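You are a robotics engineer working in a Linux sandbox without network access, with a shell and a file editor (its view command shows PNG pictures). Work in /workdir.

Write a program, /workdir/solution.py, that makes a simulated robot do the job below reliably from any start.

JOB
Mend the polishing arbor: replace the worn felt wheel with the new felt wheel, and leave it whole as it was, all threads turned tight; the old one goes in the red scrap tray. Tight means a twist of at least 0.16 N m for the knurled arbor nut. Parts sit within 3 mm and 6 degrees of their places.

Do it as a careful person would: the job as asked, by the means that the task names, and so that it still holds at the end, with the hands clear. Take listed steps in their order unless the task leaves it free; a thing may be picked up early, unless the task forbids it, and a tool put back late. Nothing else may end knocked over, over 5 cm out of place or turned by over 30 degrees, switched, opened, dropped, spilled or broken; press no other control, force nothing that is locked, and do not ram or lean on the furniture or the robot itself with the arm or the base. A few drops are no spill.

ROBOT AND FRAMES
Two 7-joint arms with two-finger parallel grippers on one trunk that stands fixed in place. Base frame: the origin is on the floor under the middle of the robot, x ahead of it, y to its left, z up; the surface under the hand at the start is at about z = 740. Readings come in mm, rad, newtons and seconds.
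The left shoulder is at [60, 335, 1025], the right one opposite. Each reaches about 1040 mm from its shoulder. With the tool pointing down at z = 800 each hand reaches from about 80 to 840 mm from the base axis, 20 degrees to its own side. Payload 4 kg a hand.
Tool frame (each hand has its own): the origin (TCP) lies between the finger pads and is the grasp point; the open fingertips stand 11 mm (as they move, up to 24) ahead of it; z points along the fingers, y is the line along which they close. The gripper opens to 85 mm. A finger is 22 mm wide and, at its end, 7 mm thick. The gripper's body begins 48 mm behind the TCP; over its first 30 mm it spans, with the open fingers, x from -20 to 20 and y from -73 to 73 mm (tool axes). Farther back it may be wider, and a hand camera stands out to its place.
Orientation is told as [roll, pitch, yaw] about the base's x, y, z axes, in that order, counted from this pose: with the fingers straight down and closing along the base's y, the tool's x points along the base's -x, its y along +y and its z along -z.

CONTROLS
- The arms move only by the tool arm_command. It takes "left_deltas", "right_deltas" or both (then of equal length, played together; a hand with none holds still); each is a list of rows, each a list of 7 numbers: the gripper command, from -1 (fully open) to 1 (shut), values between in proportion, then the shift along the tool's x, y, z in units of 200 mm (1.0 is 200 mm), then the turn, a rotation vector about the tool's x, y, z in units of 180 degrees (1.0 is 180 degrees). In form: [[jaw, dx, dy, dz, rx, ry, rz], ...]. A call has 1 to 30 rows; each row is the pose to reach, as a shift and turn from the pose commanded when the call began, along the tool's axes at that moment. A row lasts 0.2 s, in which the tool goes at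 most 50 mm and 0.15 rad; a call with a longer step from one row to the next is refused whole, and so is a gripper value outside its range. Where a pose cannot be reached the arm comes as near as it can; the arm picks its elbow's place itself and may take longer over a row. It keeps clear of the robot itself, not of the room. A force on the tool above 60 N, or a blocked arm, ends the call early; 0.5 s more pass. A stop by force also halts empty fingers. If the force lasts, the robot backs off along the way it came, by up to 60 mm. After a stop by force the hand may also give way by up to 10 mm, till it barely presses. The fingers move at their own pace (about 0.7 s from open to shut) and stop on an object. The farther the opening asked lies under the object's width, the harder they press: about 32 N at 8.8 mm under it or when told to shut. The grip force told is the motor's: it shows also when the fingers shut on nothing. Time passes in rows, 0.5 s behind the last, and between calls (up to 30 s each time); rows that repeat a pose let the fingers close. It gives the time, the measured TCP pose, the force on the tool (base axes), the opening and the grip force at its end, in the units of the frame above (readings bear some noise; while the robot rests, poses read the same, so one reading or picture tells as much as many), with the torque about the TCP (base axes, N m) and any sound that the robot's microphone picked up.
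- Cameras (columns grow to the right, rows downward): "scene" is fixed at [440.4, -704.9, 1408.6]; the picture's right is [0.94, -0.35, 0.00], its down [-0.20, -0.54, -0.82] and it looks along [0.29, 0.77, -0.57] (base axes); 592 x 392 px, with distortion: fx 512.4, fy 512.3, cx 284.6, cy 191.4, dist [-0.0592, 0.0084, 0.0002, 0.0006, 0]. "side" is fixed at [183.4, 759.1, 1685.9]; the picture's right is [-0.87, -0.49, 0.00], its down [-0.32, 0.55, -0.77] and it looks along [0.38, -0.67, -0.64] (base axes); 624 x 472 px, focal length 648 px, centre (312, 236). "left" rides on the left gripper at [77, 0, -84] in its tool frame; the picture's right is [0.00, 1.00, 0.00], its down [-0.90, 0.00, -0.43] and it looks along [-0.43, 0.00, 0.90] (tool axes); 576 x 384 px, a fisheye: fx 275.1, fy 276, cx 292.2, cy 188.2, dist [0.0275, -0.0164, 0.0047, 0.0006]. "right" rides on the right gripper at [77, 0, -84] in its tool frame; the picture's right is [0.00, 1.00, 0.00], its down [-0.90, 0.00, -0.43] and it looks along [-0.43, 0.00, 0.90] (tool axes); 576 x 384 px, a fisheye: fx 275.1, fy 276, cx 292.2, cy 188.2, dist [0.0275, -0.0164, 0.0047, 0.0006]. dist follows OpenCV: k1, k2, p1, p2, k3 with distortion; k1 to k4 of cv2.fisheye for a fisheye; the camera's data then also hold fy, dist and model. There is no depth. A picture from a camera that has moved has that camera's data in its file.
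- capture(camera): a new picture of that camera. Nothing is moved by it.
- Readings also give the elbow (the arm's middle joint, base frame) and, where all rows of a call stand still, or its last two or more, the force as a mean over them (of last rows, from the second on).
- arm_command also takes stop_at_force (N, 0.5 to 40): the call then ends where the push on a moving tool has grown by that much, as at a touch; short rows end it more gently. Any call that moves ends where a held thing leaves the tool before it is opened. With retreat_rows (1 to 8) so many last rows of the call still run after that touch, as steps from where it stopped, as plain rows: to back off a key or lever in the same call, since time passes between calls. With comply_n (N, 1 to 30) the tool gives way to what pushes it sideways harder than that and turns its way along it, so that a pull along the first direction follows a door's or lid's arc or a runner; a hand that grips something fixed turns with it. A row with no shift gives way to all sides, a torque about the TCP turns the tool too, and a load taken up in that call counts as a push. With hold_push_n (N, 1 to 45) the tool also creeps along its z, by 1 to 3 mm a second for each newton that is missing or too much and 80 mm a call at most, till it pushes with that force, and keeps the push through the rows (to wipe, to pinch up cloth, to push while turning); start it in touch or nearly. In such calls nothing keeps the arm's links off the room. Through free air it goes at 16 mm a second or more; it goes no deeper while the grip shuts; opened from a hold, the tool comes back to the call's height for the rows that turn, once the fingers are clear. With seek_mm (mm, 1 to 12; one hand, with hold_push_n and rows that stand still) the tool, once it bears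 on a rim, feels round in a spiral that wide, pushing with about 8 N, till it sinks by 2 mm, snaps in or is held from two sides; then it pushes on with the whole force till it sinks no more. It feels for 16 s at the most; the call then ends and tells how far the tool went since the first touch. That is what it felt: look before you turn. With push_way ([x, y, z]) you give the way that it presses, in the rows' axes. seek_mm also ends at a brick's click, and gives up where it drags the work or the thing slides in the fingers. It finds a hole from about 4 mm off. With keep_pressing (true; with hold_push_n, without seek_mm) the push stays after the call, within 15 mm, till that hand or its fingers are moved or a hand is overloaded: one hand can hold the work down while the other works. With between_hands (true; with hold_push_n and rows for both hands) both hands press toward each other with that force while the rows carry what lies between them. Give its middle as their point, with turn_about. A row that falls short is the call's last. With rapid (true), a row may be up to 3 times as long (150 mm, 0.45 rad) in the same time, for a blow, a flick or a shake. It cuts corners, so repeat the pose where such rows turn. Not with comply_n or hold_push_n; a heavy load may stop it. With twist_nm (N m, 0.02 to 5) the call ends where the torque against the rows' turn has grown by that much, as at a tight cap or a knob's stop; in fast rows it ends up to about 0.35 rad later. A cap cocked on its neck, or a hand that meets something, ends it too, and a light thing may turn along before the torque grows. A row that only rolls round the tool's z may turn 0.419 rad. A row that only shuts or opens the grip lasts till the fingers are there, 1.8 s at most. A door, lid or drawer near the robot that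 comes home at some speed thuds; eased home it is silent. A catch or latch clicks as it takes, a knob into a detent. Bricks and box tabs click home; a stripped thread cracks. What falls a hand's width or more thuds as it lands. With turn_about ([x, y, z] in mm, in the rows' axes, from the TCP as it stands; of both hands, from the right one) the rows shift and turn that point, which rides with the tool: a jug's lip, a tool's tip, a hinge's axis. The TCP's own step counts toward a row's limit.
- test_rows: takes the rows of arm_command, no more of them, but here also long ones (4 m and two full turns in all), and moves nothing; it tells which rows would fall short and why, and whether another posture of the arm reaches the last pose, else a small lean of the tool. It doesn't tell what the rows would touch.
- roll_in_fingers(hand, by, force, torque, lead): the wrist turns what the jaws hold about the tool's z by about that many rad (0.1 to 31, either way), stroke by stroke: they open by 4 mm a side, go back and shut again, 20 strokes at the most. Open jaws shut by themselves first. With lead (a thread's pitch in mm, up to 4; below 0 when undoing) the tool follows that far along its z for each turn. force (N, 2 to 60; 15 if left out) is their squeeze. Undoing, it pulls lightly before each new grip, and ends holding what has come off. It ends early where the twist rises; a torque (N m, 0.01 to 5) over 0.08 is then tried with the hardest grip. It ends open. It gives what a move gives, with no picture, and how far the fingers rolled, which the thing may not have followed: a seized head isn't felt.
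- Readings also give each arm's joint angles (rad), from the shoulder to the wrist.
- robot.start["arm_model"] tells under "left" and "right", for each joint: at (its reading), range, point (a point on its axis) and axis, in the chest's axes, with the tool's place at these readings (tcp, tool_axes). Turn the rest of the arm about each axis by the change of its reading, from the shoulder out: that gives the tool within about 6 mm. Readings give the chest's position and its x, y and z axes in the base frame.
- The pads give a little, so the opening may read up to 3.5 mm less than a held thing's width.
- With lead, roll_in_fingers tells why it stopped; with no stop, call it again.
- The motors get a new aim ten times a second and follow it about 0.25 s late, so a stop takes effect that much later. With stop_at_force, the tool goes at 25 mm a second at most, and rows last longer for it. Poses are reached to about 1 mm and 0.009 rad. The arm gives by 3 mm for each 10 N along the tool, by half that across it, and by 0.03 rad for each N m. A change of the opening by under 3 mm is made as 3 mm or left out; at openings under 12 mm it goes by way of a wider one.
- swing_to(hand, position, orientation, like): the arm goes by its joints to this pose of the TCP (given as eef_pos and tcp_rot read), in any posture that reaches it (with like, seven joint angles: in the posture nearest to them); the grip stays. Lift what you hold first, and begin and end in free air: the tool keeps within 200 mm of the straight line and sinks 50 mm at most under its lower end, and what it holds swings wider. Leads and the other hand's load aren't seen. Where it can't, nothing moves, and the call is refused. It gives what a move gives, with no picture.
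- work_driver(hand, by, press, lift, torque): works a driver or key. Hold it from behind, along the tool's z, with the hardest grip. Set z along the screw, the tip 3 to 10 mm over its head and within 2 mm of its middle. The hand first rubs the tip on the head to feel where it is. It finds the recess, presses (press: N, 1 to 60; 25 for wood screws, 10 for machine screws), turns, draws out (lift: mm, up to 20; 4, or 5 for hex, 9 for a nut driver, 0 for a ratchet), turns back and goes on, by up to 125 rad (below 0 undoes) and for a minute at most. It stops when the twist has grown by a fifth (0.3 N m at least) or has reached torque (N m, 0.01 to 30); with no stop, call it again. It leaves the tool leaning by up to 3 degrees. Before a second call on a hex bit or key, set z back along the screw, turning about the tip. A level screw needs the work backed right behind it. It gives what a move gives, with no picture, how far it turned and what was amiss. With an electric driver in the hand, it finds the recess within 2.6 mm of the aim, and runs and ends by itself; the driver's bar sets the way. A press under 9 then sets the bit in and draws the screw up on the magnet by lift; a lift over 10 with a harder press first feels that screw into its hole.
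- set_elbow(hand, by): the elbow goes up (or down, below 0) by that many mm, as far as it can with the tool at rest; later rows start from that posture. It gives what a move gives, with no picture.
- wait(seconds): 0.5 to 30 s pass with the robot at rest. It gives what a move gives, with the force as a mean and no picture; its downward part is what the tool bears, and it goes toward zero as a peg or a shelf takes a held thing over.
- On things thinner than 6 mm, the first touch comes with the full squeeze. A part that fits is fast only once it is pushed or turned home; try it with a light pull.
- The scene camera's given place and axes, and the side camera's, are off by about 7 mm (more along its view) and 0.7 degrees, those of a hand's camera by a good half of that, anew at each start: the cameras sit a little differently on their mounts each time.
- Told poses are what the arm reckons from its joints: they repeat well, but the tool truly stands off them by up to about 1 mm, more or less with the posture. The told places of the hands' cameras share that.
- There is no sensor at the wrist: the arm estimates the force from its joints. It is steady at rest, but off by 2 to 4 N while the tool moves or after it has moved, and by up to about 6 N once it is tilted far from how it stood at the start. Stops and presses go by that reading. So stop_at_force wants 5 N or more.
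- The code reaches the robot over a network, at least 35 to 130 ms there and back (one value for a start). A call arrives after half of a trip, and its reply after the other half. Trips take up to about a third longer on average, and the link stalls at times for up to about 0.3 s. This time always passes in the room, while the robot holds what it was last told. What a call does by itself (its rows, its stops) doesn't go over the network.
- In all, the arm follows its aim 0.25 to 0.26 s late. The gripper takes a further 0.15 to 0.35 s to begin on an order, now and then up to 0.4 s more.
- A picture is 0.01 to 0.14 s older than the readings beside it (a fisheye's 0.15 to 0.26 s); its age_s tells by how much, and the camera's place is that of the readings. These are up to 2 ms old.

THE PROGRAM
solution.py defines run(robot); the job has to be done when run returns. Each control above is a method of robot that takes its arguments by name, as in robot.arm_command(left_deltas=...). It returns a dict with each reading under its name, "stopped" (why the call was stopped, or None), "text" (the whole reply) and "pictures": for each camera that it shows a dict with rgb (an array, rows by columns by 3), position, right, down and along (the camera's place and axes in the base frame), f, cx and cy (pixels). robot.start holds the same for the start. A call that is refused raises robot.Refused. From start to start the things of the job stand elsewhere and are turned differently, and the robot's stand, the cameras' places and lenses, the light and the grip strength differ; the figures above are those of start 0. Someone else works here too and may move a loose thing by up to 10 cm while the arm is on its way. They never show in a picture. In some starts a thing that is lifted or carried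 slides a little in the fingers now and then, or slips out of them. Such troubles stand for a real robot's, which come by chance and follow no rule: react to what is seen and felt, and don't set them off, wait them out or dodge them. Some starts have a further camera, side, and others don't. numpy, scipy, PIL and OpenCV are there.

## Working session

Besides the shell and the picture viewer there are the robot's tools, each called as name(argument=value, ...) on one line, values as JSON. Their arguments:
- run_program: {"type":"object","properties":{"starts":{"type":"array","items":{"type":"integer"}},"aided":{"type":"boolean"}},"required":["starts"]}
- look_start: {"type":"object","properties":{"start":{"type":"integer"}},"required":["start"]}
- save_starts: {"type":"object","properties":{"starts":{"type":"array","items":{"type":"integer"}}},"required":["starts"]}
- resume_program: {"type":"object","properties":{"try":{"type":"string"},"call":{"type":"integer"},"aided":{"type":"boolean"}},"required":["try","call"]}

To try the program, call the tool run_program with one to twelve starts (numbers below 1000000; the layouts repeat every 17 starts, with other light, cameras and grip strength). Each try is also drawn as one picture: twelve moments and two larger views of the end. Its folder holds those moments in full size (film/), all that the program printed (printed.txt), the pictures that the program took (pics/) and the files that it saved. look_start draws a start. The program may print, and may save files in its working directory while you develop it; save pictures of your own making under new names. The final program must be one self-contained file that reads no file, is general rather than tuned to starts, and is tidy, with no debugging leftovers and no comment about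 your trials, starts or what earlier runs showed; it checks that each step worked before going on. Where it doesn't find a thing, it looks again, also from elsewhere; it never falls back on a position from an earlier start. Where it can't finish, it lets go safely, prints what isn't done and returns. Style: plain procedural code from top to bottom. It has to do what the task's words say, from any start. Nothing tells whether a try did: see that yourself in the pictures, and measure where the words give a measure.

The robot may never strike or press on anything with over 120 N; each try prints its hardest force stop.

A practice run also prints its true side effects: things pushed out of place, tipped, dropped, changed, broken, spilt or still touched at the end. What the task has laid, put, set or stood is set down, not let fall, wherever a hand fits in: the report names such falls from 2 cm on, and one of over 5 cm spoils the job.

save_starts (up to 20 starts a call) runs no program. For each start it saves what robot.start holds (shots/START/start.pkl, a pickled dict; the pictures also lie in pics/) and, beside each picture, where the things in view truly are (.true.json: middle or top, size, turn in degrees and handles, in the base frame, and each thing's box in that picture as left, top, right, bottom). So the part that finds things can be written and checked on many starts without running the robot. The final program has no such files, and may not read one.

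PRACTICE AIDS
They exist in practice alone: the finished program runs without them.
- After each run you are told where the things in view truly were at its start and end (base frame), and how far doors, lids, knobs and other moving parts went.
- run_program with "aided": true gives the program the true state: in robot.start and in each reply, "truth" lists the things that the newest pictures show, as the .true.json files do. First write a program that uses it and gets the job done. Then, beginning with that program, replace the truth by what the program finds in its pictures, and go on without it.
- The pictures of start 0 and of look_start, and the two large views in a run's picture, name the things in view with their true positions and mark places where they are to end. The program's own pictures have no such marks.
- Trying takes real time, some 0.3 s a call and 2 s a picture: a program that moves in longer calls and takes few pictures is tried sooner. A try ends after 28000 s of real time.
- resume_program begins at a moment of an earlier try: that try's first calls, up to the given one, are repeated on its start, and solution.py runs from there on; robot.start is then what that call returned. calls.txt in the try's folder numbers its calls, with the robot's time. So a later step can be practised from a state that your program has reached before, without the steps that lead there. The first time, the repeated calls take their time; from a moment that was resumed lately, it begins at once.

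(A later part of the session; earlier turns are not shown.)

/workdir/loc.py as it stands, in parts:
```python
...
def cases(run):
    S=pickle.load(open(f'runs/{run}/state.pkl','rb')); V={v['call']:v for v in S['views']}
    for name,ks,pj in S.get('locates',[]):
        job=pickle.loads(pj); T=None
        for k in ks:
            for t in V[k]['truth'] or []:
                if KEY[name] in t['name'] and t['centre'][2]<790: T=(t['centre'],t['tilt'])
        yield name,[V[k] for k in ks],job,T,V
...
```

```bash
cd /workdir && cat src/c_map.py
```

```text
# ---------------------------------------------------------------- the map of the bench

def disc(radius):
    size = 2 * int(radius / CELL) + 1
    return cv2.getStructuringElement(cv2.MORPH_ELLIPSE, (size, size))


def cells_near(centre, radius):
    return np.hypot(MAP_X[:, None] - centre[0], MAP_Y[None, :] - centre[1]) <= radius


def cells_in_box(centre, size, yaw):
    x, y = MAP_X[:, None] - centre[0], MAP_Y[None, :] - centre[1]
    return ((np.abs(x * np.cos(yaw) + y * np.sin(yaw)) <= size[0] / 2)
            & (np.abs(y * np.cos(yaw) - x * np.sin(yaw)) <= size[1] / 2))


def at_cells(layer, points):
    i = np.clip(np.round((points[..., 0] - MAP_X[0]) / CELL).astype(int), 0, len(MAP_X) - 1)
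    j = np.clip(np.round((points[..., 1] - MAP_Y[0]) / CELL).astype(int), 0, len(MAP_Y) - 1)
    return layer[..., i, j]


def update_map(job, view):
    """Frees the cells where the mat shows, and blocks those on which a thing is seen from well above."""
    grid = level_grid(MAP_X, MAP_Y, TABLE)
    rgb, inside = colours(view, grid)
    rgb = cv2.GaussianBlur(rgb, (0, 0), 0.8)
    mat = mat_colour(view)
    slant = np.linalg.norm((grid - view["position"])[..., :2], axis=-1) / (view["position"][2] - TABLE)
    bare = is_mat(rgb, mat)
    job["free"] |= cv2.morphologyEx((bare & inside & (slant < 1.4)).astype(np.uint8), cv2.MORPH_OPEN, disc(4)) > 0

    rays = (grid - view["position"]) @ view["tool"]
    past_hand = CAMERA_PLACE[0] + rays[..., 0] / rays[..., 2] * (25 - CAMERA_PLACE[2]) > 37
    thing = inside & ~bare & past_hand & (slant < 0.6) & (rgb.max(-1) > 0.45 * mat[1])
    if job["arbor"] is not None:
        for z in np.arange(TABLE + 20, TABLE + 160, 15):
            thing &= np.linalg.norm(along_sight(view, grid, z)[..., :2] - job["arbor"], axis=-1) > 38
    job["free"] &= cv2.morphologyEx(thing.astype(np.uint8), cv2.MORPH_OPEN, disc(4)) == 0


def seat_of(job, name):
    """Where the part's middle is on the mended arbor."""
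    return np.array([*job["arbor"], PARTS[name]["seat"]])


def known_rounds(job, name):
    """Middle, radius and thickness of the spindle, of what is on it and of the loose parts, but for the one named."""
    middles = {**job["places"], **{other: seat_of(job, other) for other in job["mounted"]}}
    return ([(np.array([*job["arbor"], (foot + top) / 2]), radius, top - foot) for radius, foot, top in ARBOR_ROUNDS]
            + [(middle, PARTS[other]["width"] / 2, PARTS[other]["thick"])
               for other, middle in middles.items() if other != name])


def obstacle_heights(job, name=None):
    """How high things stand on each cell, but for the part named.

    Of unknown things, small ones count as high as the tray, and large ones rise like the leaflet."""
    blocked = cv2.morphologyEx((~job["free"]).astype(np.uint8), cv2.MORPH_CLOSE, disc(6))
    large = cv2.morphologyEx(blocked, cv2.MORPH_OPEN, disc(75))
    large = (cv2.dilate(large, disc(35)) & blocked) > 0
    depth = np.zeros(large.shape)
    for i in range(1, len(MAP_X)):
        depth[i] = (depth[i - 1] + CELL) * large[i]
    heights = np.where(blocked > 0, TRAY_RIM + np.minimum(2.2 * depth, 250), 0.0)
    if name in job["places"]:
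        heights[cells_near(job["places"][name], PARTS[name]["width"] / 2 + 14) & (heights <= TRAY_RIM)] = 0
    if job["tray"] is not None:
        heights[cells_in_box(job["tray"], np.add(TRAY_INSIDE, 14), job["tray yaw"])] = TRAY_RIM
        heights[cells_in_box(job["tray"], TRAY_INSIDE, job["tray yaw"])] = TRAY_FLOOR
    heights[cells_in_box(job["arbor"], np.add(ARBOR_BOXES[1][0], 16), 0)] = 0
    shapes = [(cells_in_box(job["arbor"], size, 0), top) for size, top in ARBOR_BOXES]
    shapes += [(cells_near(middle, radius), middle[2] + thick / 2) for middle, radius, thick in known_rounds(job, name)]
    for cells, top in shapes:
        heights[cells] = np.maximum(heights[cells], top)
    return heights


def room_maps(heights):
    """For each 10 mm of height above the table: how far each cell is from whatever reaches up there."""
    return np.array([CELL * np.minimum(cv2.distanceTransform((heights < z - 4).astype(np.uint8), cv2.DIST_L2, 5), 200)
                     for z in TABLE + np.arange(0, 300, 10)])


def hand_outline(opening):
    """Points on the undersides of the fingers, the gripper's body, its cameras and the wrist (tool axes)."""
    half, tip = opening / 2, tip_ahead(opening)
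    boxes = [(-11, 11, half, half + 9, tip + 4), (-12, 12, half, half + 16, tip - 20),
             (-14, 14, half - 5, half + 31, tip - 36), (-20, 20, 0, 73, -46), (-40, 40, 0, 30, -68),
             (-60, -40, 0, 18, -72), (40, 105, 0, 16, -78), (-47, 88, 0, 47, -122)]
    boxes += [(-47, 47, 0, 47, z) for z in (-170, -220, -270)]
    return np.array([(x, side * y, z) for x0, x1, y0, y1, z in boxes for side in (-1, 1)
                     for x in np.linspace(x0, x1, int((x1 - x0) / 8) + 2)
                     for y in np.linspace(y0, y1, int((y1 - y0) / 8) + 2)])


def clearance(rooms, outline, position, angles):
    """How far the hand keeps off everything; where it doesn't, minus the number of its points that meet something."""
    points = position + outline @ tool_axes(angles).T
    layer = np.clip((points[:, 2] - TABLE) // 10, 0, len(rooms) - 1).astype(int)
    room = at_cells(rooms, points)[layer, np.arange(len(points))]
    return room.min() - np.sum(room == 0)


def grip_place(name, middle, angles, below=None):
    """Where the TCP goes to take a part by its middle, which lies so far above what it rests on (flat, if not told)."""
    floor = middle[2] - (PARTS[name]["thick"] / 2 if below is None else below)
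    forward = tool_axes(angles)[:, 2]
    tips = middle + 6.5 * forward
    tips[2] = max(tips[2], floor + TIP_GAP + 11 * abs(np.sin(angles[1])))
    return tips - forward * tip_ahead(PARTS[name]["width"])


def plan_grip(job, name, wanted, axis=UP, below=None):
    """The hand and angles with which to take a loose part across its width: clear of all, and as plain as may be."""
    middle = job["places"][name]
    heights = obstacle_heights(job, name)
    heights[heights <= middle[2]] = 0
    rooms, outline = room_maps(heights), hand_outline(PARTS[name]["width"] + 18)
    options = []
    for hand, side in SIDE.items():
        for yaw in np.arange(0, 4.9, 0.15):
            skew = abs(tool_axes([0, 0, side * yaw])[:, 1] @ axis)
            for lean in (0, -0.15, 0.15, -0.25, 0.25, -0.35, 0.35, -0.45, 0.45, -0.6, 0.6, 0.75):
                angles = np.array([0, lean, side * yaw])
                place = grip_place(name, middle, angles, below)
                if skew < 0.4 and 330 < stretch(hand, np.array([*place[:2], TRAVEL]), angles) < ARM_REACH:
                    room = clearance(rooms, outline, place, angles)
                    missed = sum(np.abs(angles - earlier).max() < 0.25 for earlier in job["missed"])
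                    cost = (3 * max(0, 16 - room) + 8 * max(0, 6 - room) + yaw + 20 * abs(lean) + 10 * (lean != 0)
                            + 12 * (hand != wanted) + 60 * skew + 20 * missed)
                    options.append((cost, hand, angles))
    if not options:
        raise Stuck("the %s lies out of reach" % name)
    return min(options, key=lambda option: option[0])[1:]


def plan_parking(job, hand, name, next_hand, postures):
    """A bare place on the table where this hand has room at all these angles, and next_hand has too."""
    here, _ = pose(job, hand)
    rooms, outline = room_maps(obstacle_heights(job, name)), hand_outline(PARTS[name]["width"] + 18)
    spots = level_grid(MAP_X[::8], MAP_Y[::8], TABLE).reshape(-1, 3)
    good = (at_cells(rooms[1], spots) > 68) & (spots[:, 0] > 330)
    for which, angles in [(next_hand, UPRIGHT)] + [(hand, angles) for angles in postures]:
        reach = stretch(which, spots + UP * (TRAVEL - TABLE), angles)
        good &= (reach > 330) & (reach < ARM_REACH - 25)
    for spot in sorted(spots[good], key=lambda spot: np.linalg.norm(spot[:2] - here[:2])):
        middle = spot + UP * PARTS[name]["thick"] / 2
        if all(clearance(rooms, outline, grip_place(name, middle, a), a) > 25 for a in (*postures, UPRIGHT)):
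            return spot
    raise Stuck("there is no room to put the %s down" % name)


def find_tray(view):
    """The tray's middle and the yaw of its long sides, if the picture shows all of its outline."""
    rgb, inside = colours(view, level_grid(MAP_X, MAP_Y, TRAY_RIM))
    red = cv2.morphologyEx((is_red(rgb) & inside).astype(np.uint8), cv2.MORPH_OPEN, disc(2))
    for outline in cv2.findContours(red, cv2.RETR_EXTERNAL, cv2.CHAIN_APPROX_SIMPLE)[0]:
        (j, i), sides, turn = cv2.minAreaRect(outline)
        short, long = np.sort(sides) * CELL
        if 110 < short < 140 and 140 < long < 170 and cv2.contourArea(cv2.convexHull(outline)) > 0.88 * np.prod(sides):
            yaw = np.radians(90 - turn if sides[0] > sides[1] else -turn)
            return np.array([MAP_X[0] + i * CELL, MAP_Y[0] + j * CELL, TRAY_FLOOR]), yaw
    return None
```

```bash
cd /workdir && cat src/d_job.py
```

```text
# ---------------------------------------------------------------- finding things

def survey(job):
    """Pictures of the whole bench, from the fixed cameras and from both hands."""
    views = [make_view(picture, picture["position"], np.zeros(6))
             for camera, picture in job["robot"].start["pictures"].items() if camera not in SIDE]
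    for hand, side in SIDE.items():
        for ahead, outward in ((400, 260), (600, 200)):
            travel(job, hand, [ahead, side * outward, OVERVIEW], UPRIGHT)
            views.append(look(job, hand))
    return views


def yellow_spots(views):
    """Places where the pictures agree on something yellow at the height of the cotton wheel, likeliest first."""
    grid = level_grid(MAP_X, MAP_Y, PARTS["cotton wheel"]["seat"] + 3)
    votes = np.zeros(grid.shape[:2], np.float32)
    for view in views:
        rgb, inside = colours(view, grid)
        votes += np.minimum(cv2.GaussianBlur((is_yellow(rgb) & inside).astype(np.float32), (0, 0), 9), 0.35)
    votes = cv2.GaussianBlur(votes, (0, 0), 4)
    peaks = (votes == cv2.dilate(votes, disc(50))) & (votes > 0.2)
    return grid[peaks][np.argsort(-votes[peaks])][:4]


def find_arbor(job, views):
    """Finds the arbor by its nut, and calibrates the right camera on that."""
    top = PARTS["nut"]["seat"] + PARTS["nut"]["thick"] / 2
    for guess in yellow_spots(views):
        for left in (0, -60, 60):
            travel(job, "right", [guess[0], guess[1] + left, OVERVIEW], UPRIGHT)
            nut = spot_part(look(job, "right"), "nut", guess, 50, top)
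            if nut is not None:
                job["arbor"] = nut[:2]
                nut = calibrate(job, "right", "nut", nut, top + 24)
            if nut is not None:
                job["arbor"] = nut[:2]
                return
    raise Stuck("the arbor is nowhere to be seen")


def views_round(job, hand, centre, viewpoints):
    """Pictures from the viewpoints round the centre, one after the other."""
    for ahead, left, z in viewpoints:
        place = np.array([max(centre[0] + ahead, 300), np.clip(centre[1] + left, -450, 450), z])
        nearest = hand if SIDE[hand] * place[1] > -180 else "left" if place[1] > 0 else "right"
        place = within_reach(nearest, place, UPRIGHT)
        if clearance(room_maps(obstacle_heights(job)), hand_outline(FULL_OPENING), place, UPRIGHT) < 20:
            place[2] = OVERVIEW
        travel(job, nearest, place, UPRIGHT)
        yield look(job, nearest)


def spot_loose(view, name):
    """The middle of the part, if the picture shows it lying flat on the table."""
    top = spot_part(view, name, view["tcp"], 260, TABLE + PARTS[name]["thick"], by_colour=True)
    return None if top is None else top - UP * PARTS[name]["thick"] / 2


def locate(job, name, views):
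    """Finds a part in any pose, by its outline in several pictures. Notes its middle, and gives its axis."""
    for other in set(job["places"]) - {name} - set(job["mounted"]):
        seen = [middle for middle in (spot_loose(view, other) for view in views[:3]) if middle is not None]
        if seen:
            job["places"][other] = seen[0]
    known = known_rounds(job, name) + [(np.array([*job["arbor"], TABLE + 26]), 34, 26)]
    matches = [evidence(view, name, known) for view in views]
    fits = [fit_disc(views, matches, name, guess) for guess in likely_places(views, matches, name)]
    score, middle, axis = max(fits, key=lambda fit: fit[0], default=(0, None, None))
    if score < 0.15:
        raise Stuck("the %s is nowhere to be seen" % name)
    job["places"][name] = middle
    return axis


def find_part(job, hand, name):
    """Looks for a loose part and notes its middle. True if it seems to lie flat on the table."""
    views = []
    for view in views_round(job, hand, job["places"].get(name, job["arbor"]), VIEWPOINTS):
        middle = spot_loose(view, name)
        if middle is not None:
            job["places"][name] = middle
            return not at_cells(cells_in_box(job["arbor"], np.add(ARBOR_BOXES[1][0], PARTS[name]["width"]), 0), middle)
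        views.append(view)
    locate(job, name, views)
    return False


def find_scrap_tray(job, views):
    for view in views:
        tray = find_tray(view)
        if tray is not None:
            job["tray"], job["tray yaw"] = tray
            return True
    return False


def search_scrap_tray(job, hand):
    centre = job["arbor"] if job["tray"] is None else job["tray"]
    if not find_scrap_tray(job, views_round(job, hand, centre, VIEWPOINTS)):
        raise Stuck("the scrap tray is nowhere to be seen")


def in_tray(job, hand):
    """Looks whether the worn wheel lies in the tray."""
    z = TRAY_FLOOR + PARTS["worn wheel"]["thick"]
    return any(find_scrap_tray(job, [view]) and spot_part(view, "worn wheel", job["tray"], 50, z) is not None
               for view in views_round(job, hand, job["tray"], VIEWPOINTS[:4]))


# ---------------------------------------------------------------- handling the parts

def lower(job, hand, position, angles):
    """Goes down gently till it bears, 6 mm past the position at most. Gives how far above that the hand then is."""
    for _ in range(3):
        before = pose(job, hand)[0][2]
        move(job, hand, position - 6 * UP, angles, pace=3, rest=0, stop_at_force=6)
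        height = pose(job, hand)[0][2]
        if height < position[2] + 2 or height > before - 1:
            break
    return height - position[2]


def rise(job, hand, z, **options):
    here, angles = pose(job, hand)
    return move(job, hand, within_reach(hand, [*here[:2], max(z, here[2])], angles), angles, rest=0, **options)


def let_go(job, hand, name, margin=16):
    set_fingers(job, hand, PARTS[name]["width"] + margin)
    job["load"] = None
    rise(job, hand, pose(job, hand)[0][2] + 20, pace=10)
    rise(job, hand, TRAVEL)


def feel_height(job, name):
    """Feels, with a fingertip either side of the spindle, how far above its seat the part stands; None if it's gone."""
    job["opening"]["right"] = 18
    angles = pose(job, "right")[1] * UP
    travel(job, "right", [*job["arbor"], TRAVEL], angles)
    height = lower(job, "right", seat_of(job, name) + UP * (PARTS[name]["thick"] / 2 + tip_ahead(18)), angles)
    rise(job, "right", TRAVEL)
    return height if height > -4 else None


def note_load(job, hand, name, middle):
    """Notes where the middle of the held part is in the hand."""
    here, angles = pose(job, hand)
    job["load"] = dict(name=name, hand=hand, offset=(middle - here) @ tool_axes(angles), rim=None)


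def place_for_load(job, middle, angles):
    """Where the TCP goes to bring the held part's middle to this place."""
    return middle - tool_axes(angles) @ job["load"]["offset"]


def measure_load(job, hand):
    """Looks at the held part. Gives how far it is from where it was noted, sideways, and its rim's radius."""
    load = job["load"]
    view = look(job, hand)
    here, angles = pose(job, hand)
    top = here + tool_axes(angles) @ load["offset"] + UP * PARTS[load["name"]]["thick"] / 2
    seen = spot_part(view, load["name"], top, 8, top[2])
    if seen is None:
        return None, None
    return seen - top, fit_rings(view, seen, PARTS[load["name"]]["rings"])[1][0]


def carries(job, hand, name):
    """Whether the part is still in the hand. If not, it is to be looked for below."""
    if job["load"] is not None and not holds(job, hand, name):
        job["places"][name] = np.array([*pose(job, hand)[0][:2], TABLE])
        job["load"] = None
        job["opening"][hand] = PARTS[name]["width"] + 16
        rise(job, hand, TRAVEL)
    return job["load"] is not None


def grip(job, hand, name, middle, angles, below=None, leeway=2):
    """Goes down round the part with open fingers and shuts them on it; they may be stopped short by the leeway."""
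    place = grip_place(name, middle, angles, below)
    clear = settle(job, hand, place + UP * (PARTS[name]["thick"] + 4), angles)
    if clear and move(job, hand, place, angles, pace=5, stop_at_force=8):
        short = pose(job, hand)[0][2] - place[2]
        clear, place = short < leeway, place + UP * max(short + 1, 0)
    if not clear:
        rise(job, hand, TRAVEL)
        return False
    settle(job, hand, place, angles)
    set_fingers(job, hand, PARTS[name]["width"] - 10)
    if not holds(job, hand, name):
        let_go(job, hand, name)
        return False
    note_load(job, hand, name, middle)
    return True


def set_down(job, hand, name, next_hand, postures, below):
    """Lowers the held part, at the first of these angles, on to a bare place that next_hand reaches, and keeps hold.

    Its middle lies so far above its lowest point. False if it got away."""
    angles, spot = postures[0], None
    for _ in range(TRIES):
        earlier, spot = spot, plan_parking(job, hand, name, next_hand, postures)
        place = place_for_load(job, spot + UP * below, angles)
        if earlier is None or np.linalg.norm(spot - earlier) > 20:
            travel(job, hand, [*place[:2], TRAVEL], angles)
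        elif travel(job, hand, place + UP * 22, angles) and lower(job, hand, place, angles) < 12:
            job["places"][name] = spot + UP * below
            job["free"] &= ~cells_near(spot, PARTS[name]["width"] / 2)
            return carries(job, hand, name)
        elif carries(job, hand, name):
            job["free"] &= ~cells_near(spot, 20)
            rise(job, hand, TRAVEL)
            continue
        if not carries(job, hand, name):
            return False
        look(job, hand)
    raise Stuck("there is no room to put the %s down" % name)


def park(job, hand, name, next_hand):
    """Sets the held part down on the table and lets go."""
    parked = set_down(job, hand, name, next_hand, [pose(job, hand)[1]], PARTS[name]["thick"] / 2)
    if parked:
        let_go(job, hand, name)
    return parked


def roll_over(job, hand, name, on_edge):
    """Turns the part between the fingers by a quarter turn where it is: from its edge on to a face, or the reverse."""
    heights = [disc_thickness(name) / 2, PARTS[name]["width"] / 2]
    before, after = heights[::-1] if on_edge else heights
    spot, yaw = np.array([*job["places"][name][:2], TABLE]), pose(job, hand)[1][2]
    last, first = (np.array([0, lean, yaw]) for lean in LEANS)
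    set_fingers(job, hand, PARTS[name]["width"] + 8)
    job["load"] = None
    rise(job, hand, pose(job, hand)[0][2] + 8, pace=5)
    move(job, hand, grip_place(name, spot + UP * before, first, before) + UP * 10, first)
    if not grip(job, hand, name, spot + UP * before, first, before, leeway=4):
        return False
    rise(job, hand, pose(job, hand)[0][2] + 30, pace=10)
    place = place_for_load(job, spot + UP * after, last)
    if not move(job, hand, place + UP * 22, last):
        lower(job, hand, place, last)
    return carries(job, hand, name)


def lay_flat(job, name, wanted):
    """Takes a part that has landed awkwardly, and lays it on the bare table the right way up."""
    axis = locate(job, name, list(views_round(job, wanted, job["places"][name], CLOSE_VIEWPOINTS)))
    middle, below = job["places"][name], half_height(name, axis)
    hand, angles = plan_grip(job, name, wanted, axis, below)
    job["opening"][hand] = PARTS[name]["width"] + 18
    if not (travel(job, hand, grip_place(name, middle, angles, below) + UP * 40, angles)
            and grip(job, hand, name, middle, angles, below, leeway=10)):
        job["missed"].append(angles)
        return rise(job, hand, TRAVEL)
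    outward = np.array([*(middle[:2] - job["arbor"]), 0])
    rise(job, hand, pose(job, hand)[0][2] + 10, pace=3, stop_at_force=GUARD)
    if np.linalg.norm(outward) < 90:
        move(job, hand, pose(job, hand)[0] + 14 * outward / np.linalg.norm(outward), angles, stop_at_force=GUARD)
    if not carries(job, hand, name):
        return None

    tilt = np.arctan((axis[0] * np.cos(angles[2]) + axis[1] * np.sin(angles[2])) / (axis[2] + 1e-9))
    on_edge = abs(tilt) > 1.0
    upturned = name == "nut" and abs(tilt) < 0.3 and middle[2] < TABLE + PARTS["nut"]["thick"] / 2
    lean = np.clip(angles[1] - tilt + on_edge * np.sign(tilt) * np.pi / 2, *LEANS)
    postures = [np.array([0, each, SIDE[hand] * ROLLING_YAW]) for each in (lean, *LEANS)]
    held = set_down(job, hand, name, wanted, postures, (PARTS[name]["width"] if on_edge else disc_thickness(name)) / 2)
    if held and upturned:
        held = roll_over(job, hand, name, on_edge=False)
    if held and (upturned or on_edge):
        held = roll_over(job, hand, name, on_edge=True)
    return let_go(job, hand, name) if held else None


def pick_up(job, name, wanted):
    """Takes a part from the table, with the wanted hand if that can. Gives the hand that holds it."""
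    half, last_seen = UP * PARTS[name]["thick"] / 2, job["places"][name]
    flat = find_part(job, wanted, name)
    middle = job["places"][name]
    if np.linalg.norm((middle - last_seen)[:2]) > 15:
        job["missed"] = []
    if not flat or len(job["missed"]) % 3 == 1:
        lay_flat(job, name, wanted)
        if np.linalg.norm((job["places"][name] - middle)[:2]) > 15:
            job["missed"] = []
        return None
    hand, angles = plan_grip(job, name, wanted)
    if hand not in job["calibrated"]:
        travel(job, hand, [*middle[:2], TRAVEL], UPRIGHT)
        if calibrate(job, hand, name, middle + half, TRAVEL) is None:
            job["missed"].append(angles)
        return None
    job["opening"][hand] = PARTS[name]["width"] + 18
    arrived = travel(job, hand, grip_place(name, middle, angles) + UP * 45, angles)
    top = spot_part(look(job, hand), name, middle, 10, TABLE + PARTS[name]["thick"]) if arrived else None
    if top is None or not grip(job, hand, name, top - half, angles):
        job["missed"].append(angles)
        rise(job, hand, TRAVEL)
        return None
    job["missed"] = []
    shift, rim = measure_load(job, hand)
    if shift is not None:
        note_load(job, hand, name, top - half + shift)
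        job["load"]["rim"] = rim
    rise(job, hand, TABLE + 60, pace=10)
    return hand if carries(job, hand, name) else None


def take_off(job, name, height):
    """Lifts a part off the spindle, where it stands this far above its seat."""
    job["opening"]["right"] = PARTS[name]["width"] + 16
    travel(job, "right", [*job["arbor"], TRAVEL], UPRIGHT)
    if not grip(job, "right", name, seat_of(job, name) + UP * height, UPRIGHT):
        return False
    above = np.array([*job["arbor"], SPINDLE_TOP + 10 + PARTS[name]["thick"] / 2])
    move(job, "right", place_for_load(job, above, UPRIGHT), UPRIGHT, pace=8)
    return carries(job, "right", name)


def over_spindle(job, name):
    """Brings the held part's bore over the spindle. False if it has moved in the fingers."""
    angles = pose(job, "right")[1]
    place = place_for_load(job, np.array([*job["arbor"], SPINDLE_TOP + 8 + PARTS[name]["thick"] / 2]), angles)
    if not (travel(job, "right", place, angles) and settle(job, "right", place, angles)):
        return False
    shift, rim = measure_load(job, "right")
    return (holds(job, "right", name) and shift is not None and job["load"]["rim"] is not None
            and np.linalg.norm(shift) < 0.8 and abs(rim / job["load"]["rim"] - 1) < 0.02)


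def put_on(job, name, height):
    """Threads the held part down the spindle, till it rests this far above its seat, and lets go."""
    angles = pose(job, "right")[1]
    place = place_for_load(job, seat_of(job, name) + UP * height, angles)
    for _ in range(3 if over_spindle(job, name) else 0):
        short = lower(job, "right", place, angles)
        if not carries(job, "right", name):
            break
        if short < 3:
            let_go(job, "right", name)
            return True
        play(job, "right", [[0] * 6] * 3, hold_push_n=8, seek_mm=3, push_way=list(-UP @ tool_axes(angles)))
        place[:2] = pose(job, "right")[0][:2]
    rise(job, "right", TRAVEL, pace=8)
    return False


def put_in_tray(job, hand):
    """Sets the worn wheel down in the middle of the tray, with the fingers along its length, and lets go."""
    angles = pose(job, hand)[1]
    if abs(angles[1]) > 0.05 or not (travel(job, hand, [*job["tray"][:2], TRAVEL + 30], UPRIGHT)
                                     and find_scrap_tray(job, [look(job, hand)])):
        return False
    angles = np.array([0, 0, SIDE[hand] * ((SIDE[hand] * job["tray yaw"] + np.pi / 2 + 0.3) % np.pi - 0.3)])
    middle = job["tray"] + UP * PARTS["worn wheel"]["thick"] / 2
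    place = place_for_load(job, middle, angles)
    if travel(job, hand, place + UP * 36, angles) and lower(job, hand, place, angles) < 4 and holds(job, hand, "worn wheel"):
        job["places"]["worn wheel"] = middle
        let_go(job, hand, "worn wheel", margin=9)
        return True
    rise(job, hand, TRAVEL)
    return False


# ---------------------------------------------------------------- the nut

def round_nut(job, height):
    """Sets the open fingers square round the nut, which stands this far up its thread."""
    angles = np.array([0, 0, NUT_YAW])
    job["opening"]["right"] = PARTS["nut"]["width"] + 16
    place = grip_place("nut", seat_of(job, "nut") + UP * height, angles)
    if np.linalg.norm(pose(job, "right")[0] - place) > 12:
        travel(job, "right", place + UP * 22, angles)
    settle(job, "right", place, angles)


def roll_nut(job, turns, torque):
    """Turns the nut down its thread, or up it. Gives why that stopped, if it did."""
    return call(job, "roll_in_fingers", hand="right", by=2 * np.pi * turns, lead=PITCH * np.sign(turns),
                force=30, torque=torque)


def undo_nut(job, height):
    """Unscrews the nut, which stands this far up its thread, till it follows a light pull, and lifts it off."""
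    for _ in range(20):
        if not holds(job, "right", "nut"):
            round_nut(job, height)
        set_fingers(job, "right", PARTS["nut"]["width"] - 10)
        here, angles = pose(job, "right")
        move(job, "right", here + UP * 8, angles, pace=1.5, stop_at_force=12)
        if pose(job, "right")[0][2] > here[2] + 5:
            note_load(job, "right", "nut", pose(job, "right")[0] - grip_place("nut", np.zeros(3), angles))
            rise(job, "right", TRAVEL, pace=8)
            return carries(job, "right", "nut")
        set_fingers(job, "right", PARTS["nut"]["width"] + 16)
        turns = float(np.clip((THREAD_LENGTH - height) / PITCH, 0.25, 1))
        roll_nut(job, -turns, 0.6)
        height = min(height + turns * PITCH, THREAD_LENGTH)
    raise Stuck("the nut does not come off")


def screw_down(job):
    """Runs the nut down its thread till it bears on the flange."""
    height = THREAD_LENGTH
    for _ in range(3):
        for _ in range(8):
            round_nut(job, height)
            if roll_nut(job, 1, TWIST):
                break
            height = max(height - PITCH, 0)
        rise(job, "right", TRAVEL, pace=10)
        height = feel_height(job, "nut")
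        if height is None:
            break
        if height < 2.5:
            return
    raise Stuck("the nut does not run down its thread")


def twist_on(job):
    """Turns the wrist a little the tightening way. Gives the twist against that."""
    play(job, "right", [[0, 0, 0, 0, 0, 0.015 / np.pi]])
    return job["reading"]["right_torque"][2]


def tighten(job):
    """Turns the nut on with the hardest grip till the twist is well above that of the empty wrist."""
    for _ in range(3):
        round_nut(job, 0)
        play(job, "right", [[0, 0, 0, 0, 0, 0.1 / np.pi]])
        idle = np.mean([twist_on(job) for _ in range(6)])
        set_fingers(job, "right", PARTS["nut"]["width"] - 12)
        twists = [0.0]
        while len(twists) < 50 and min(twists[-2:]) < TWIST:
            twists.append(twist_on(job) - idle)
        let_go(job, "right", "nut")
        if min(twists[-2:]) >= TWIST:
            return
        round_nut(job, 0)
        roll_nut(job, 0.5, TWIST)
    raise Stuck("the nut does not come tight")


# ---------------------------------------------------------------- the job

def remove(job, name, next_hand, height=0.0):
    """Takes a part off the arbor, where it stands this far above its seat, and sets it on the table."""
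    for _ in range(TRIES):
        job["places"][name] = np.array([*job["arbor"], TABLE])
        lifted = undo_nut(job, height) if name == "nut" else take_off(job, name, height)
        height = None if lifted and park(job, "right", name, next_hand) else feel_height(job, name)
        if height is None:
            job["mounted"].remove(name)
            return
    raise Stuck("the %s does not come off the arbor" % name)


def scrap(job, wanted):
    """Takes the worn wheel from the table to the tray."""
    for _ in range(TRIES):
        hand = pick_up(job, "worn wheel", wanted)
        if hand == wanted and put_in_tray(job, hand) and in_tray(job, hand):
            return
        if hand is not None and carries(job, hand, "worn wheel"):
            park(job, hand, "worn wheel", wanted)
            search_scrap_tray(job, wanted)
    raise Stuck("the worn wheel does not get into the tray")


def fit(job, name):
    """Takes a part from the table to the arbor. The nut is left on the top of its thread."""
    rest = THREAD_LENGTH if name == "nut" else 0.0
    for _ in range(TRIES):
        hand = pick_up(job, name, "right")
        if hand is None:
            continue
        put = hand == "right" and put_on(job, name, rest)
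        if carries(job, hand, name):
            park(job, hand, name, "right")
            continue
        height = feel_height(job, name)
        if height is not None:
            job["mounted"].append(name)
            if put and abs(height - rest) < 3:
                return
            remove(job, name, "right", height)
    raise Stuck("the %s does not go on the arbor" % name)


def mend(job):
    """The whole job; each step is struck off job["to do"] once it is seen to be done."""
    views = survey(job)
    find_arbor(job, views)
    find_part(job, "right", "new wheel")
    if not find_scrap_tray(job, views[::-1]):
        search_scrap_tray(job, "left")
    reach = {hand: stretch(hand, job["tray"], UPRIGHT) for hand in SIDE}
    tray_hand = "right" if reach["right"] < max(ARM_REACH - 30, reach["left"]) else "left"
    for name in ("nut", "flange", "cotton wheel", "spacer"):
        remove(job, name, "right")
    remove(job, "worn wheel", tray_hand)
    job["to do"].pop(0)
    scrap(job, tray_hand)
    job["to do"].pop(0)
    for name in ("new wheel", "spacer", "cotton wheel", "flange", "nut"):
        fit(job, name)
        job["to do"].pop(0)
    screw_down(job)
    tighten(job)
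    job["to do"].pop(0)


def give_up(job):
    """Sets down what a hand still holds: on a bare place if there is one, else where it is."""
    name, hand = job["load"]["name"], job["load"]["hand"]
    try:
        park(job, hand, name, hand)
    except (Stuck, job["robot"].Refused):
        here, angles = pose(job, hand)
        lower(job, hand, np.array([*here[:2], TABLE + 20]), angles)
        let_go(job, hand, name)


def new_job(robot):
    return {"robot": robot, "reading": robot.start, "active": "right", "load": None, "missed": [],
            "opening": {hand: FULL_OPENING for hand in SIDE}, "mount": {hand: np.zeros(6) for hand in SIDE},
            "calibrated": set(), "free": np.zeros((len(MAP_X), len(MAP_Y)), bool),
            "arbor": None, "tray": None, "tray yaw": 0.0, "places": {},
            "mounted": ["worn wheel", "spacer", "cotton wheel", "flange", "nut"],
            "to do": ["take the worn wheel off", "put the worn wheel in the tray", "fit the new wheel",
                      "fit the spacer", "fit the cotton wheel", "fit the flange", "fit the nut", "tighten the nut"]}


def run(robot):
    job = new_job(robot)
    try:
        mend(job)
        print("The arbor is mended and the worn wheel is in the scrap tray.")
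    except (Stuck, robot.Refused) as trouble:
        print("Stopped: %s. Not done: %s." % (trouble, "; ".join(job["to do"])))
        if job["load"] is not None:
            give_up(job)
    stand_back(job, job["active"])
```

```bash
cd /workdir && cat src/z_debug.py && cat loc.py && cat e2.py && cat an.py && cat summ.py && cat drops.py && ls runs | tail -40
```

```text
# ---- development appendix
import pickle as _pk, time as _tm, traceback as _tb, functools as _ft
_log = open("trace.txt", "w")
_depth = [0]
_state = {"n": 0, "views": [], "truth": None, "calls": [], "real": {}, "snaps": {}}
def _f(x):
    if isinstance(x, dict): return "{..}" if len(x) > 5 else str({k: _f(v) for k, v in x.items()})
    if isinstance(x, (np.ndarray,)): return str(np.round(x, 2).tolist()) if x.size < 13 else "arr"
    if isinstance(x, (float, np.floating)): return "%.2f" % x
    if isinstance(x, (tuple, list)): return "(" + ",".join(_f(v) for v in x) + ")" if len(x) < 8 else "list"
    if callable(x): return "fn"
    return str(x)
def _w(s):
    _log.write("  " * _depth[0] + s + "\n"); _log.flush()
def _trace(name):
    fn = globals()[name]
    @_ft.wraps(fn)
    def g(*a, **k):
        short = name in _SHORT
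        head = "%s(%s)" % (name, ", ".join(_f(x) for x in a if not isinstance(x, dict) and not (isinstance(x, list) and x and isinstance(x[0], (dict, np.ndarray)))))
        if not short: _w(head)
        if name in ("remove", "scrap", "fit", "screw_down", "tighten", "pick_up"):
            _state["snaps"][head + " #%d" % _state["n"]] = (_state["n"], _pk.dumps({k: v for k, v in a[0].items() if k != "robot"}))
        if name == "locate":
            _state.setdefault("locates", []).append((a[1], [v["call"] for v in a[2]], _pk.dumps({k: v for k, v in a[0].items() if k not in ("robot", "reading")})))
        _depth[0] += 1
        try: r = fn(*a, **k)
        finally: _depth[0] -= 1
        if short: _w(head + " -> " + _f(r))
        elif r is not None: _w("-> " + _f(r))
        return r
    globals()[name] = g
_SHORT = "spot_part find_tray plan_grip plan_parking fit_disc".split()
for _n in _SHORT + ("yellow_spots find_arbor calibrate find_part find_scrap_tray feel_height in_tray lower let_go measure_load grip take_off pick_up park over_spindle "
           "locate lay_flat roll_over set_down give_up put_on put_in_tray roll_nut undo_nut screw_down tighten remove scrap fit").split() + globals().get("_MORE", []):
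    if _n in globals(): _trace(_n)
_look = look
def look(job, hand):
    v = _look(job, hand)
    v.update(call=_state["n"], hand=hand, truth=_state["truth"])
    _state["views"].append(v)
    return v
class _Robot:
    def __init__(s, r): s.r = r; s.start = r.start; s.Refused = r.Refused; s.seen = {}
    def __getattr__(s, n):
        def f(**kw):
            t1 = _tm.time(); r = getattr(s.r, n)(**kw); _state["n"] += 1; _state["real"][n] = _state["real"].get(n, 0) + _tm.time() - t1
            _state["calls"].append((n, kw, {k: v for k, v in r.items() if k != "pictures"}))
            if n == "capture":
                _state["truth"] = r.get("truth"); ch = []
                for t in r.get("truth") or []:
                    p = t.get("centre", t.get("top")); key = t["name"]
                    if "wax" in key or "leaflet" in key or (p[2] < 820 and p[2] > 790 and ("spacer" in key or "flange" in key)): continue
                    if key not in s.seen or np.abs(np.subtract(p, s.seen[key][0])).max() > 0.5 or t.get("tilt") != s.seen[key][1]:
                        ch.append("%s %s t%s" % (key, p, t.get("tilt"))); s.seen[key] = (p, t.get("tilt"))
                _w("#%d capture %s %s" % (_state["n"], kw["camera"], " | ".join(ch)))
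            else:
                h = kw.get("hand") or ("left" if "left_deltas" in kw else "right")
                opts = {k: v for k, v in kw.items() if k not in ("left_deltas", "right_deltas", "hand")}
                extra = " ".join(l for l in r["text"].split("\n") if not l.startswith(("left", "right", "chest", "t:", "stopped")))
                _w("#%d %.0fs %s %s %s %s F%s Tz%s o%s g%s %s %s %s" % (_state["n"], r["t"], n[:4], h[0], r[h + "_eef_pos"], r[h + "_tcp_rot"], r[h + "_contact_force"],
                   r[h + "_torque"][2], r[h + "_opening"], r[h + "_grasp_force"], _f(opts) if opts else "", "STOP " + r["stopped"] if r["stopped"] else "", extra))
            return r
        return f
_run = run
def run(robot):
    t0 = _tm.time()
    try: _run(_Robot(robot))
    except Exception:
        _w(_tb.format_exc()); print(_tb.format_exc()[-600:])
    finally:
        _pk.dump(_state, open("state.pkl", "wb")); _w("real %.0f s %s" % (_tm.time() - t0, _f(_state["real"])))
from an import *
KEY={'nut':'nut','flange':'flange','cotton wheel':'cotton','spacer':'spacer','worn wheel':'worn','new wheel':'new felt'}
def cases(run):
    S=pickle.load(open(f'runs/{run}/state.pkl','rb')); V={v['call']:v for v in S['views']}
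    for name,ks,pj in S.get('locates',[]):
        job=pickle.loads(pj); T=None
        for k in ks:
            for t in V[k]['truth'] or []:
                if KEY[name] in t['name'] and t['centre'][2]<790: T=(t['centre'],t['tilt'])
        yield name,[V[k] for k in ks],job,T,V
def show(view,name,mid,axis,match=None,half=32,scale=3):
    p=project(view,mid); ims=[]
    for src in ([bgr(view)] + ([np.repeat(((match+1)*127).astype(np.uint8)[...,None],3,2)] if match is not None else [])):
        im=cv2.resize(src,None,fx=scale,fy=scale,interpolation=cv2.INTER_CUBIC)
        for q in outline_pixels(view,mid[None],axis[None],PARTS[name]['width']/2,disc_thickness(name))[0]:
            cv2.circle(im,(int((q[0]+.5)*scale),int((q[1]+.5)*scale)),1,(255,0,255),-1)
        im=cv2.copyMakeBorder(im,half*scale,half*scale,half*scale,half*scale,0)
        x,y=int(np.clip(p[0],0,575)*scale),int(np.clip(p[1],0,383)*scale)
        ims.append(im[y:y+2*half*scale,x:x+2*half*scale])
    return ims

# ---- stress: deliberate drops
_move = move
_drops = {"n": 0, "rng": None, "last": None}
def move(job, hand, position, angles, **kw):
    if _drops["rng"] is None:
        _drops["rng"] = np.random.default_rng(int(abs(job["robot"].start["right_eef_pos"][0]) * 1000) + int(job["robot"].start["pictures"]["scene"]["rgb"].sum()))
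    rng = _drops["rng"]; here, now = pose(job, hand); load = job["load"]
    if (load is not None and load is not _drops["last"] and _drops["n"] < 7 and here[2] > 890 and position[2] > 890 and np.linalg.norm((position - here)[:2]) > 60
            and holds(job, hand, load["name"])):
        _drops["last"] = load
        if rng.random() < 0.5:
            _drops["n"] += 1
            at = here + rng.random() * (position - here)
            if hand == "right" and rng.random() < 0.65:
                a = rng.uniform(0.5, 1.5) * np.pi; r = rng.uniform(0, 75)
                at = np.array([job["arbor"][0] + r * np.cos(a), job["arbor"][1] + r * np.sin(a), 0])
            at[2] = TRAVEL + 12
            tilt = now + np.array([rng.uniform(-0.5, 0.5), rng.uniform(-0.8, 0.3), 0]) * (rng.random() < 0.75)
            _move(job, hand, within_reach(hand, at, now), now)
            _move(job, hand, within_reach(hand, at, tilt), tilt)
            o = job["opening"][hand]
            set_fingers(job, hand, PARTS[load["name"]]["width"] + 14); call(job, "wait", seconds=1.5)
            _move(job, hand, within_reach(hand, at, now), now)
            set_fingers(job, hand, o)
            _w("DROP %s at %s tilt %s" % (load["name"], _f(at[:2] - job["arbor"]), _f(tilt - now)))
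            return "the held thing left the tool"
    return _move(job, hand, position, angles, **kw)
import pickle, glob, sys, time, os
os.chdir('/workdir')
for f in ('a_vision','b_motion','c_map','d_job'): exec(open(f'/workdir/src/{f}.py').read())
from mont import montage
np.set_printoptions(precision=2,suppress=True,linewidth=200)
def load(run):
    S=pickle.load(open(f'/workdir/runs/{run}/state.pkl','rb'))
    return {v['call']:v for v in S['views']}, S['calls']
def bgr(v): return np.ascontiguousarray(v['rgb'][...,::-1])
def crop(v,centre,radii=(),half=110,scale=3,draw=True):
    p=project(v,np.array(centre,float)); im=cv2.resize(bgr(v),None,fx=scale,fy=scale,interpolation=cv2.INTER_CUBIC)
    if draw:
        for r in radii:
            t=np.linspace(0,6.283,40)
            for q in project(v,np.array(centre)+r*np.stack([np.cos(t),np.sin(t),0*t],-1)):
                cv2.circle(im,(int((q[0]+.5)*scale),int((q[1]+.5)*scale)),1,(255,0,255),-1)
    im=cv2.copyMakeBorder(im,half*scale,half*scale,half*scale,half*scale,0)
    x,y=int(np.clip(p[0],0,575)*scale),int(np.clip(p[1],0,383)*scale)
    return im[y:y+2*half*scale,x:x+2*half*scale]
def true_of(v,name):
    key={'nut':'nut','flange':'flange','cotton wheel':'cotton','spacer':'spacer','worn wheel':'worn','new wheel':'new felt'}[name]
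    return [np.array(t['centre']) for t in v['truth'] or [] if key in t['name']]
import sys,re,glob
for d in sorted(glob.glob('/workdir/runs/%s_*'%sys.argv[1]),key=lambda x:int(x.split('start')[-1])):
    L=open(d+'/trace.txt').read().split('\n'); out=[]; stack={}; tw=[]; idle=[0]
    for i,l in enumerate(L):
        ind=len(l)-len(l.lstrip()); t=l.strip()
        if not t: continue
        if t.startswith('#'):
            if 'STOP' in t and 'changed by as much' not in t: out.append('!%s %s!'%(t.split()[0],t.split('STOP')[1][:75].replace('stopped in row','').strip()))
            if stack.get(0,'').startswith('tighten') and ' g0.' not in t: tw.append(re.search(r'Tz(\S+)',t).group(1))
            elif stack.get(0,'').startswith('tighten') and not tw: idle.append(float(re.search(r'Tz(\S+)',t).group(1)))
            if 'heard' in t: out.append('<%s %s>'%(t.split()[0],t.split('heard:')[1].strip()))
            continue
        if t.startswith('->'):
            fn=stack.get(ind,''); r=t[3:]; n=fn.split('(')[0]
            if n=='lower' and abs(float(r))>1.5 and not stack.get(ind-2,'').startswith('feel'): out.append('lower=%s'%r)
            if n=='measure_load' and stack.get(ind-2,'').startswith('over') :
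                m=re.findall(r'-?[\d.]+',r)
                if not m or abs(float(m[0]))+abs(float(m[1]))>0.3: out.append('load=%s'%r)
            elif n=='measure_load' and 'None' in r: out.append('noref')
            if n=='feel_height': out.append('h%s'%r)
            if n in('grip','on_arbor','in_tray','over_spindle','take_off','undo_nut','park') and r=='False': out.append(n+'=F')
            continue
        if ' -> ' in t:
            if t.endswith('None') and ind>0 and not stack.get(ind-2,'').startswith('calib'): out.append('?'+t.split('(')[0][:4]+':'+stack.get(ind-2,'').split('(')[0])
            if t.startswith('plan_grip') and not re.search(r'\[0.0, 0.0, -?0.0\]',t): out.append('grip'+t.split('->')[1].strip())
            continue
        stack[ind]=t
        if ind==0 and t.startswith(('remove','fit','scrap','tighten')): out.append('|'+t.split('(')[0][:3]+':'+t.split('(')[1].split(',')[0].strip(')').split(' ')[0])
        if t.startswith('pick_up'): out.append('p')
        if t.startswith('roll_nut'): out.append('r')
        if t.startswith(('Traceback','real')): out.append(t[:12])
    print(d.split('/')[-1],' '.join(out).replace('r r','rr').replace('r r','rr').replace('the twist at the wrist rose to the torque asked for','TORQUE'))
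    print('     twist n=%d'%len(tw),[round(float(x)-sum(idle[-6:])/6,2) for x in tw[-4:]],open(d+'/printed.txt').read().strip()[-150:])
import sys,re,glob
key={'nut':'nut','flange':'flange','cotton wheel':'cotton','spacer':'spacer','worn wheel':'worn','new wheel':'new felt'}
for d in sorted(glob.glob('/workdir/runs/%s*'%sys.argv[1]),key=lambda x:int(x.split('start')[-1])):
    L=open(d+'/trace.txt').read().split('\n'); out=[]; stack={}; cur=None; n=0; ax=None
    for l in L:
        ind=len(l)-len(l.lstrip()); t=l.strip()
        if t.startswith('#'):
            n=t.split()[0]
            if ' capture ' in t and cur:
                for e in t.split(' capture ')[1].split(' | '):
                    m=re.search(r'\[(.*)\] t(\S+)',e)
                    if m and key[cur] in e:
                        p=[int(float(x)) for x in m.group(1).split(',')]
                        if p[2]<790: out.append('@%d,%d,%d/t%s'%(p[0]-ax[0],p[1]-ax[1],p[2],m.group(2)))
            if 'left the tool' in t: out.append('SLIP'+n)
            if 'passed its limit' in t: out.append('FORCE'+n)
            continue
        if t.startswith('DROP'): out.append('DROP:'+t.split()[1]+n); continue
        if t.startswith('->'):
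            fn=stack.get(ind,'').split('(')[0]; r=t[3:]
            if fn=='calibrate' and ax is None and r.startswith('['): ax=[round(float(x)/50)*50 for x in r.strip('[]').split(',')[:2]]
            if fn=='locate': out.append('L(%.2f %d,%d,%d/t%d)'%(best[0],best[1]-ax[0],best[2]-ax[1],best[3],__import__('math').degrees(__import__('math').acos(min(1,abs(best[6]))))))
            if fn in('grip','roll_over','set_down') and r=='False': out.append(fn+'=F')
            continue
        if ' -> ' in t:
            if t.startswith('fit_disc'):
                v=[float(x) for x in re.findall(r'-?[\d.]+',t.split('->')[1])]
                if best is None or v[0]>best[0]: best=v
            continue
        stack[ind]=t
        if t.startswith('locate'): best=None
        if t.startswith('pick_up'): cur=t[8:].split(',')[0]; out.append('p' if out and last==cur else '|'+cur[:4]); last=cur
        if t.startswith('remove'): last=None
        if t.startswith('lay_flat'): out.append('LAY'+n)
        if t.startswith('roll_over'): out.append('roll')
        if t.startswith('Traceback'): out.append('CRASH')
    print(d.split('/')[-1],ax,' '.join(out)[:int(sys.argv[2]) if len(sys.argv)>2 else 1100],open(d+'/printed.txt').read().strip()[:60])
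007_start32
007_start33
008_start1
009_start1
010_start0
010_start1
010_start2
010_start3
011_start0
011_start1
011_start2
011_start3
011_start4
011_start5
011_start6
011_start7
012_start0
012_start10
012_start11
012_start12
012_start13
012_start14
012_start15
012_start16
012_start3
012_start7
012_start8
012_start9
013_start0
013_start1
013_start12
013_start13
013_start15
013_start2
013_start3
013_start4
013_start5
013_start6
013_start7
013_start8
```

```bash
cd /workdir && nproc && cat > l1.py <<'EOF'
from loc import *
import multiprocessing as mp
runs=sorted([os.path.basename(d) for d in glob.glob('runs/013_*')],key=lambda x:int(x.split('start')[-1]))
C=[]
for r in runs:
    for i,(name,views,job,T,V) in enumerate(cases(r)):
        # truth from the closest views after this too
        C.append((r,i,name,views,job,T))
        print(r,i,name,[v['call'] for v in views][:1],len(views),T,job['arbor'].round())
pickle.dump(C,open('v/cases.pkl','wb'))
EOF
python l1.py
```

```text
2
013_start0 0 spacer [280] 5 ([739.0, 31.0, 755.0], 90) [ 700. -100.]
013_start0 1 spacer [327] 5 ([739.0, 31.0, 755.0], 90) [ 700. -100.]
013_start0 2 spacer [366] 5 ([739.0, 31.0, 755.0], 90) [ 700. -100.]
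013_start0 3 spacer [411] 5 ([739.0, 31.0, 755.0], 90) [ 700. -100.]
013_start0 4 spacer [456] 5 ([739.0, 31.0, 755.0], 90) [ 700. -100.]
013_start1 0 worn wheel [159] 5 ([595.0, -181.0, 753.0], 166) [ 600. -100.]
013_start1 1 new wheel [265] 9 None [ 600. -100.]
013_start1 2 new wheel [286] 5 None [ 600. -100.]
013_start1 3 new wheel [309] 9 None [ 600. -100.]
013_start1 4 new wheel [329] 5 None [ 600. -100.]
013_start2 0 worn wheel [186] 9 ([623.0, -183.0, 768.0], 90) [ 650. -100.]
013_start2 1 worn wheel [209] 5 ([623.0, -183.0, 768.0], 90) [ 650. -100.]
013_start2 2 worn wheel [243] 5 ([599.0, -183.0, 757.0], 180) [ 650. -100.]
013_start2 3 spacer [393] 9 ([462.0, 110.0, 755.0], 90) [ 650. -100.]
013_start2 4 spacer [414] 5 ([462.0, 110.0, 755.0], 90) [ 650. -100.]
013_start2 5 cotton wheel [484] 5 ([593.0, -22.0, 753.0], 13) [ 650. -100.]
013_start3 0 worn wheel [171] 5 ([638.0, -53.0, 753.0], 167) [ 700. -100.]
013_start3 1 cotton wheel [378] 9 ([605.0, -130.0, 768.0], 90) [ 700. -100.]
013_start3 2 cotton wheel [398] 5 ([605.0, -130.0, 768.0], 90) [ 700. -100.]
013_start3 3 flange [465] 5 ([705.0, -169.0, 753.0], 27) [ 700. -100.]
013_start3 4 flange [494] 5 ([705.0, -169.0, 753.0], 27) [ 700. -100.]
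013_start3 5 flange [527] 5 ([717.0, -225.0, 760.0], 90) [ 700. -100.]
013_start3 6 nut [592] 5 ([638.0, -100.0, 748.0], 180) [ 700. -100.]
013_start4 0 worn wheel [189] 5 ([598.0, -15.0, 759.0], 26) [ 650. -151.]
013_start6 0 new wheel [307] 5 None [ 650. -150.]
013_start6 1 spacer [356] 9 None [ 650. -150.]
013_start6 2 spacer [377] 5 None [ 650. -150.]
013_start6 3 spacer [405] 5 None [ 650. -150.]
013_start6 4 spacer [436] 5 None [ 650. -150.]
013_start6 5 spacer [471] 5 None [ 650. -150.]
013_start7 0 new wheel [258] 5 None [699. -99.]
013_start7 1 spacer [334] 9 None [699. -99.]
013_start8 0 worn wheel [231] 5 ([582.0, -44.0, 754.0], 165) [ 700. -150.]
013_start8 1 spacer [372] 9 ([473.0, -158.0, 755.0], 90) [ 700. -150.]
013_start8 2 spacer [392] 5 ([473.0, -158.0, 755.0], 90) [ 700. -150.]
013_start8 3 nut [560] 5 ([-3792.0, -2181.0, 17.0], 90) [ 700. -150.]
013_start8 4 nut [586] 9 ([-3792.0, -2181.0, 17.0], 90) [ 700. -150.]
013_start8 5 nut [605] 5 ([-3792.0, -2181.0, 17.0], 90) [ 700. -150.]
013_start8 6 nut [627] 9 ([-3792.0, -2181.0, 17.0], 90) [ 700. -150.]
013_start8 7 nut [645] 5 ([-3792.0, -2181.0, 17.0], 90) [ 700. -150.]
013_start8 8 nut [669] 9 ([-3792.0, -2181.0, 17.0], 90) [ 700. -150.]
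013_start8 9 nut [687] 5 ([-3792.0, -2181.0, 17.0], 90) [ 700. -150.]
013_start8 10 nut [710] 9 ([-3792.0, -2181.0, 17.0], 90) [ 700. -150.]
013_start8 11 nut [728] 5 ([-3792.0, -2181.0, 17.0], 90) [ 700. -150.]
013_start8 12 nut [753] 9 ([-3792.0, -2181.0, 17.0], 90) [ 700. -150.]
013_start8 13 nut [771] 5 ([-3792.0, -2181.0, 17.0], 90) [ 700. -150.]
013_start8 14 nut [793] 9 ([-3792.0, -2181.0, 17.0], 90) [ 700. -150.]
013_start8 15 nut [811] 5 ([-3792.0, -2181.0, 17.0], 90) [ 700. -150.]
013_start12 0 worn wheel [149] 9 ([-181.0, -110.0, 53.0], 0) [ 650. -100.]
013_start12 1 worn wheel [172] 5 ([-181.0, -110.0, 53.0], 0) [ 650. -100.]
013_start12 2 worn wheel [207] 9 ([-181.0, -110.0, 53.0], 0) [ 650. -100.]
013_start13 0 spacer [336] 9 ([835.0, 115.0, 755.0], 90) [650.   0.]
013_start13 1 spacer [357] 5 ([835.0, 115.0, 755.0], 90) [650.   0.]
013_start15 0 worn wheel [191] 5 ([618.0, -59.0, 756.0], 20) [700. -50.]
013_start15 1 worn wheel [229] 5 ([509.0, -7.0, 747.0], 180) [700. -50.]
013_start15 2 worn wheel [268] 5 ([453.0, 6.0, 747.0], 180) [700. -50.]
013_start15 3 flange [436] 5 None [700. -50.]
013_start15 4 flange [464] 5 None [700. -50.]
013_start15 5 flange [498] 5 None [700. -50.]
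013_start15 6 flange [526] 5 None [700. -50.]
013_start15 7 nut [643] 5 None [700. -50.]
013_start15 8 nut [679] 5 None [700. -50.]
013_start15 9 nut [713] 5 None [700. -50.]
013_start15 10 nut [742] 5 None [700. -50.]
013_start15 11 nut [777] 5 None [700. -50.]
013_start15 12 nut [810] 5 None [700. -50.]
013_start15 13 nut [832] 5 None [700. -50.]
013_start15 14 nut [868] 5 None [700. -50.]
```

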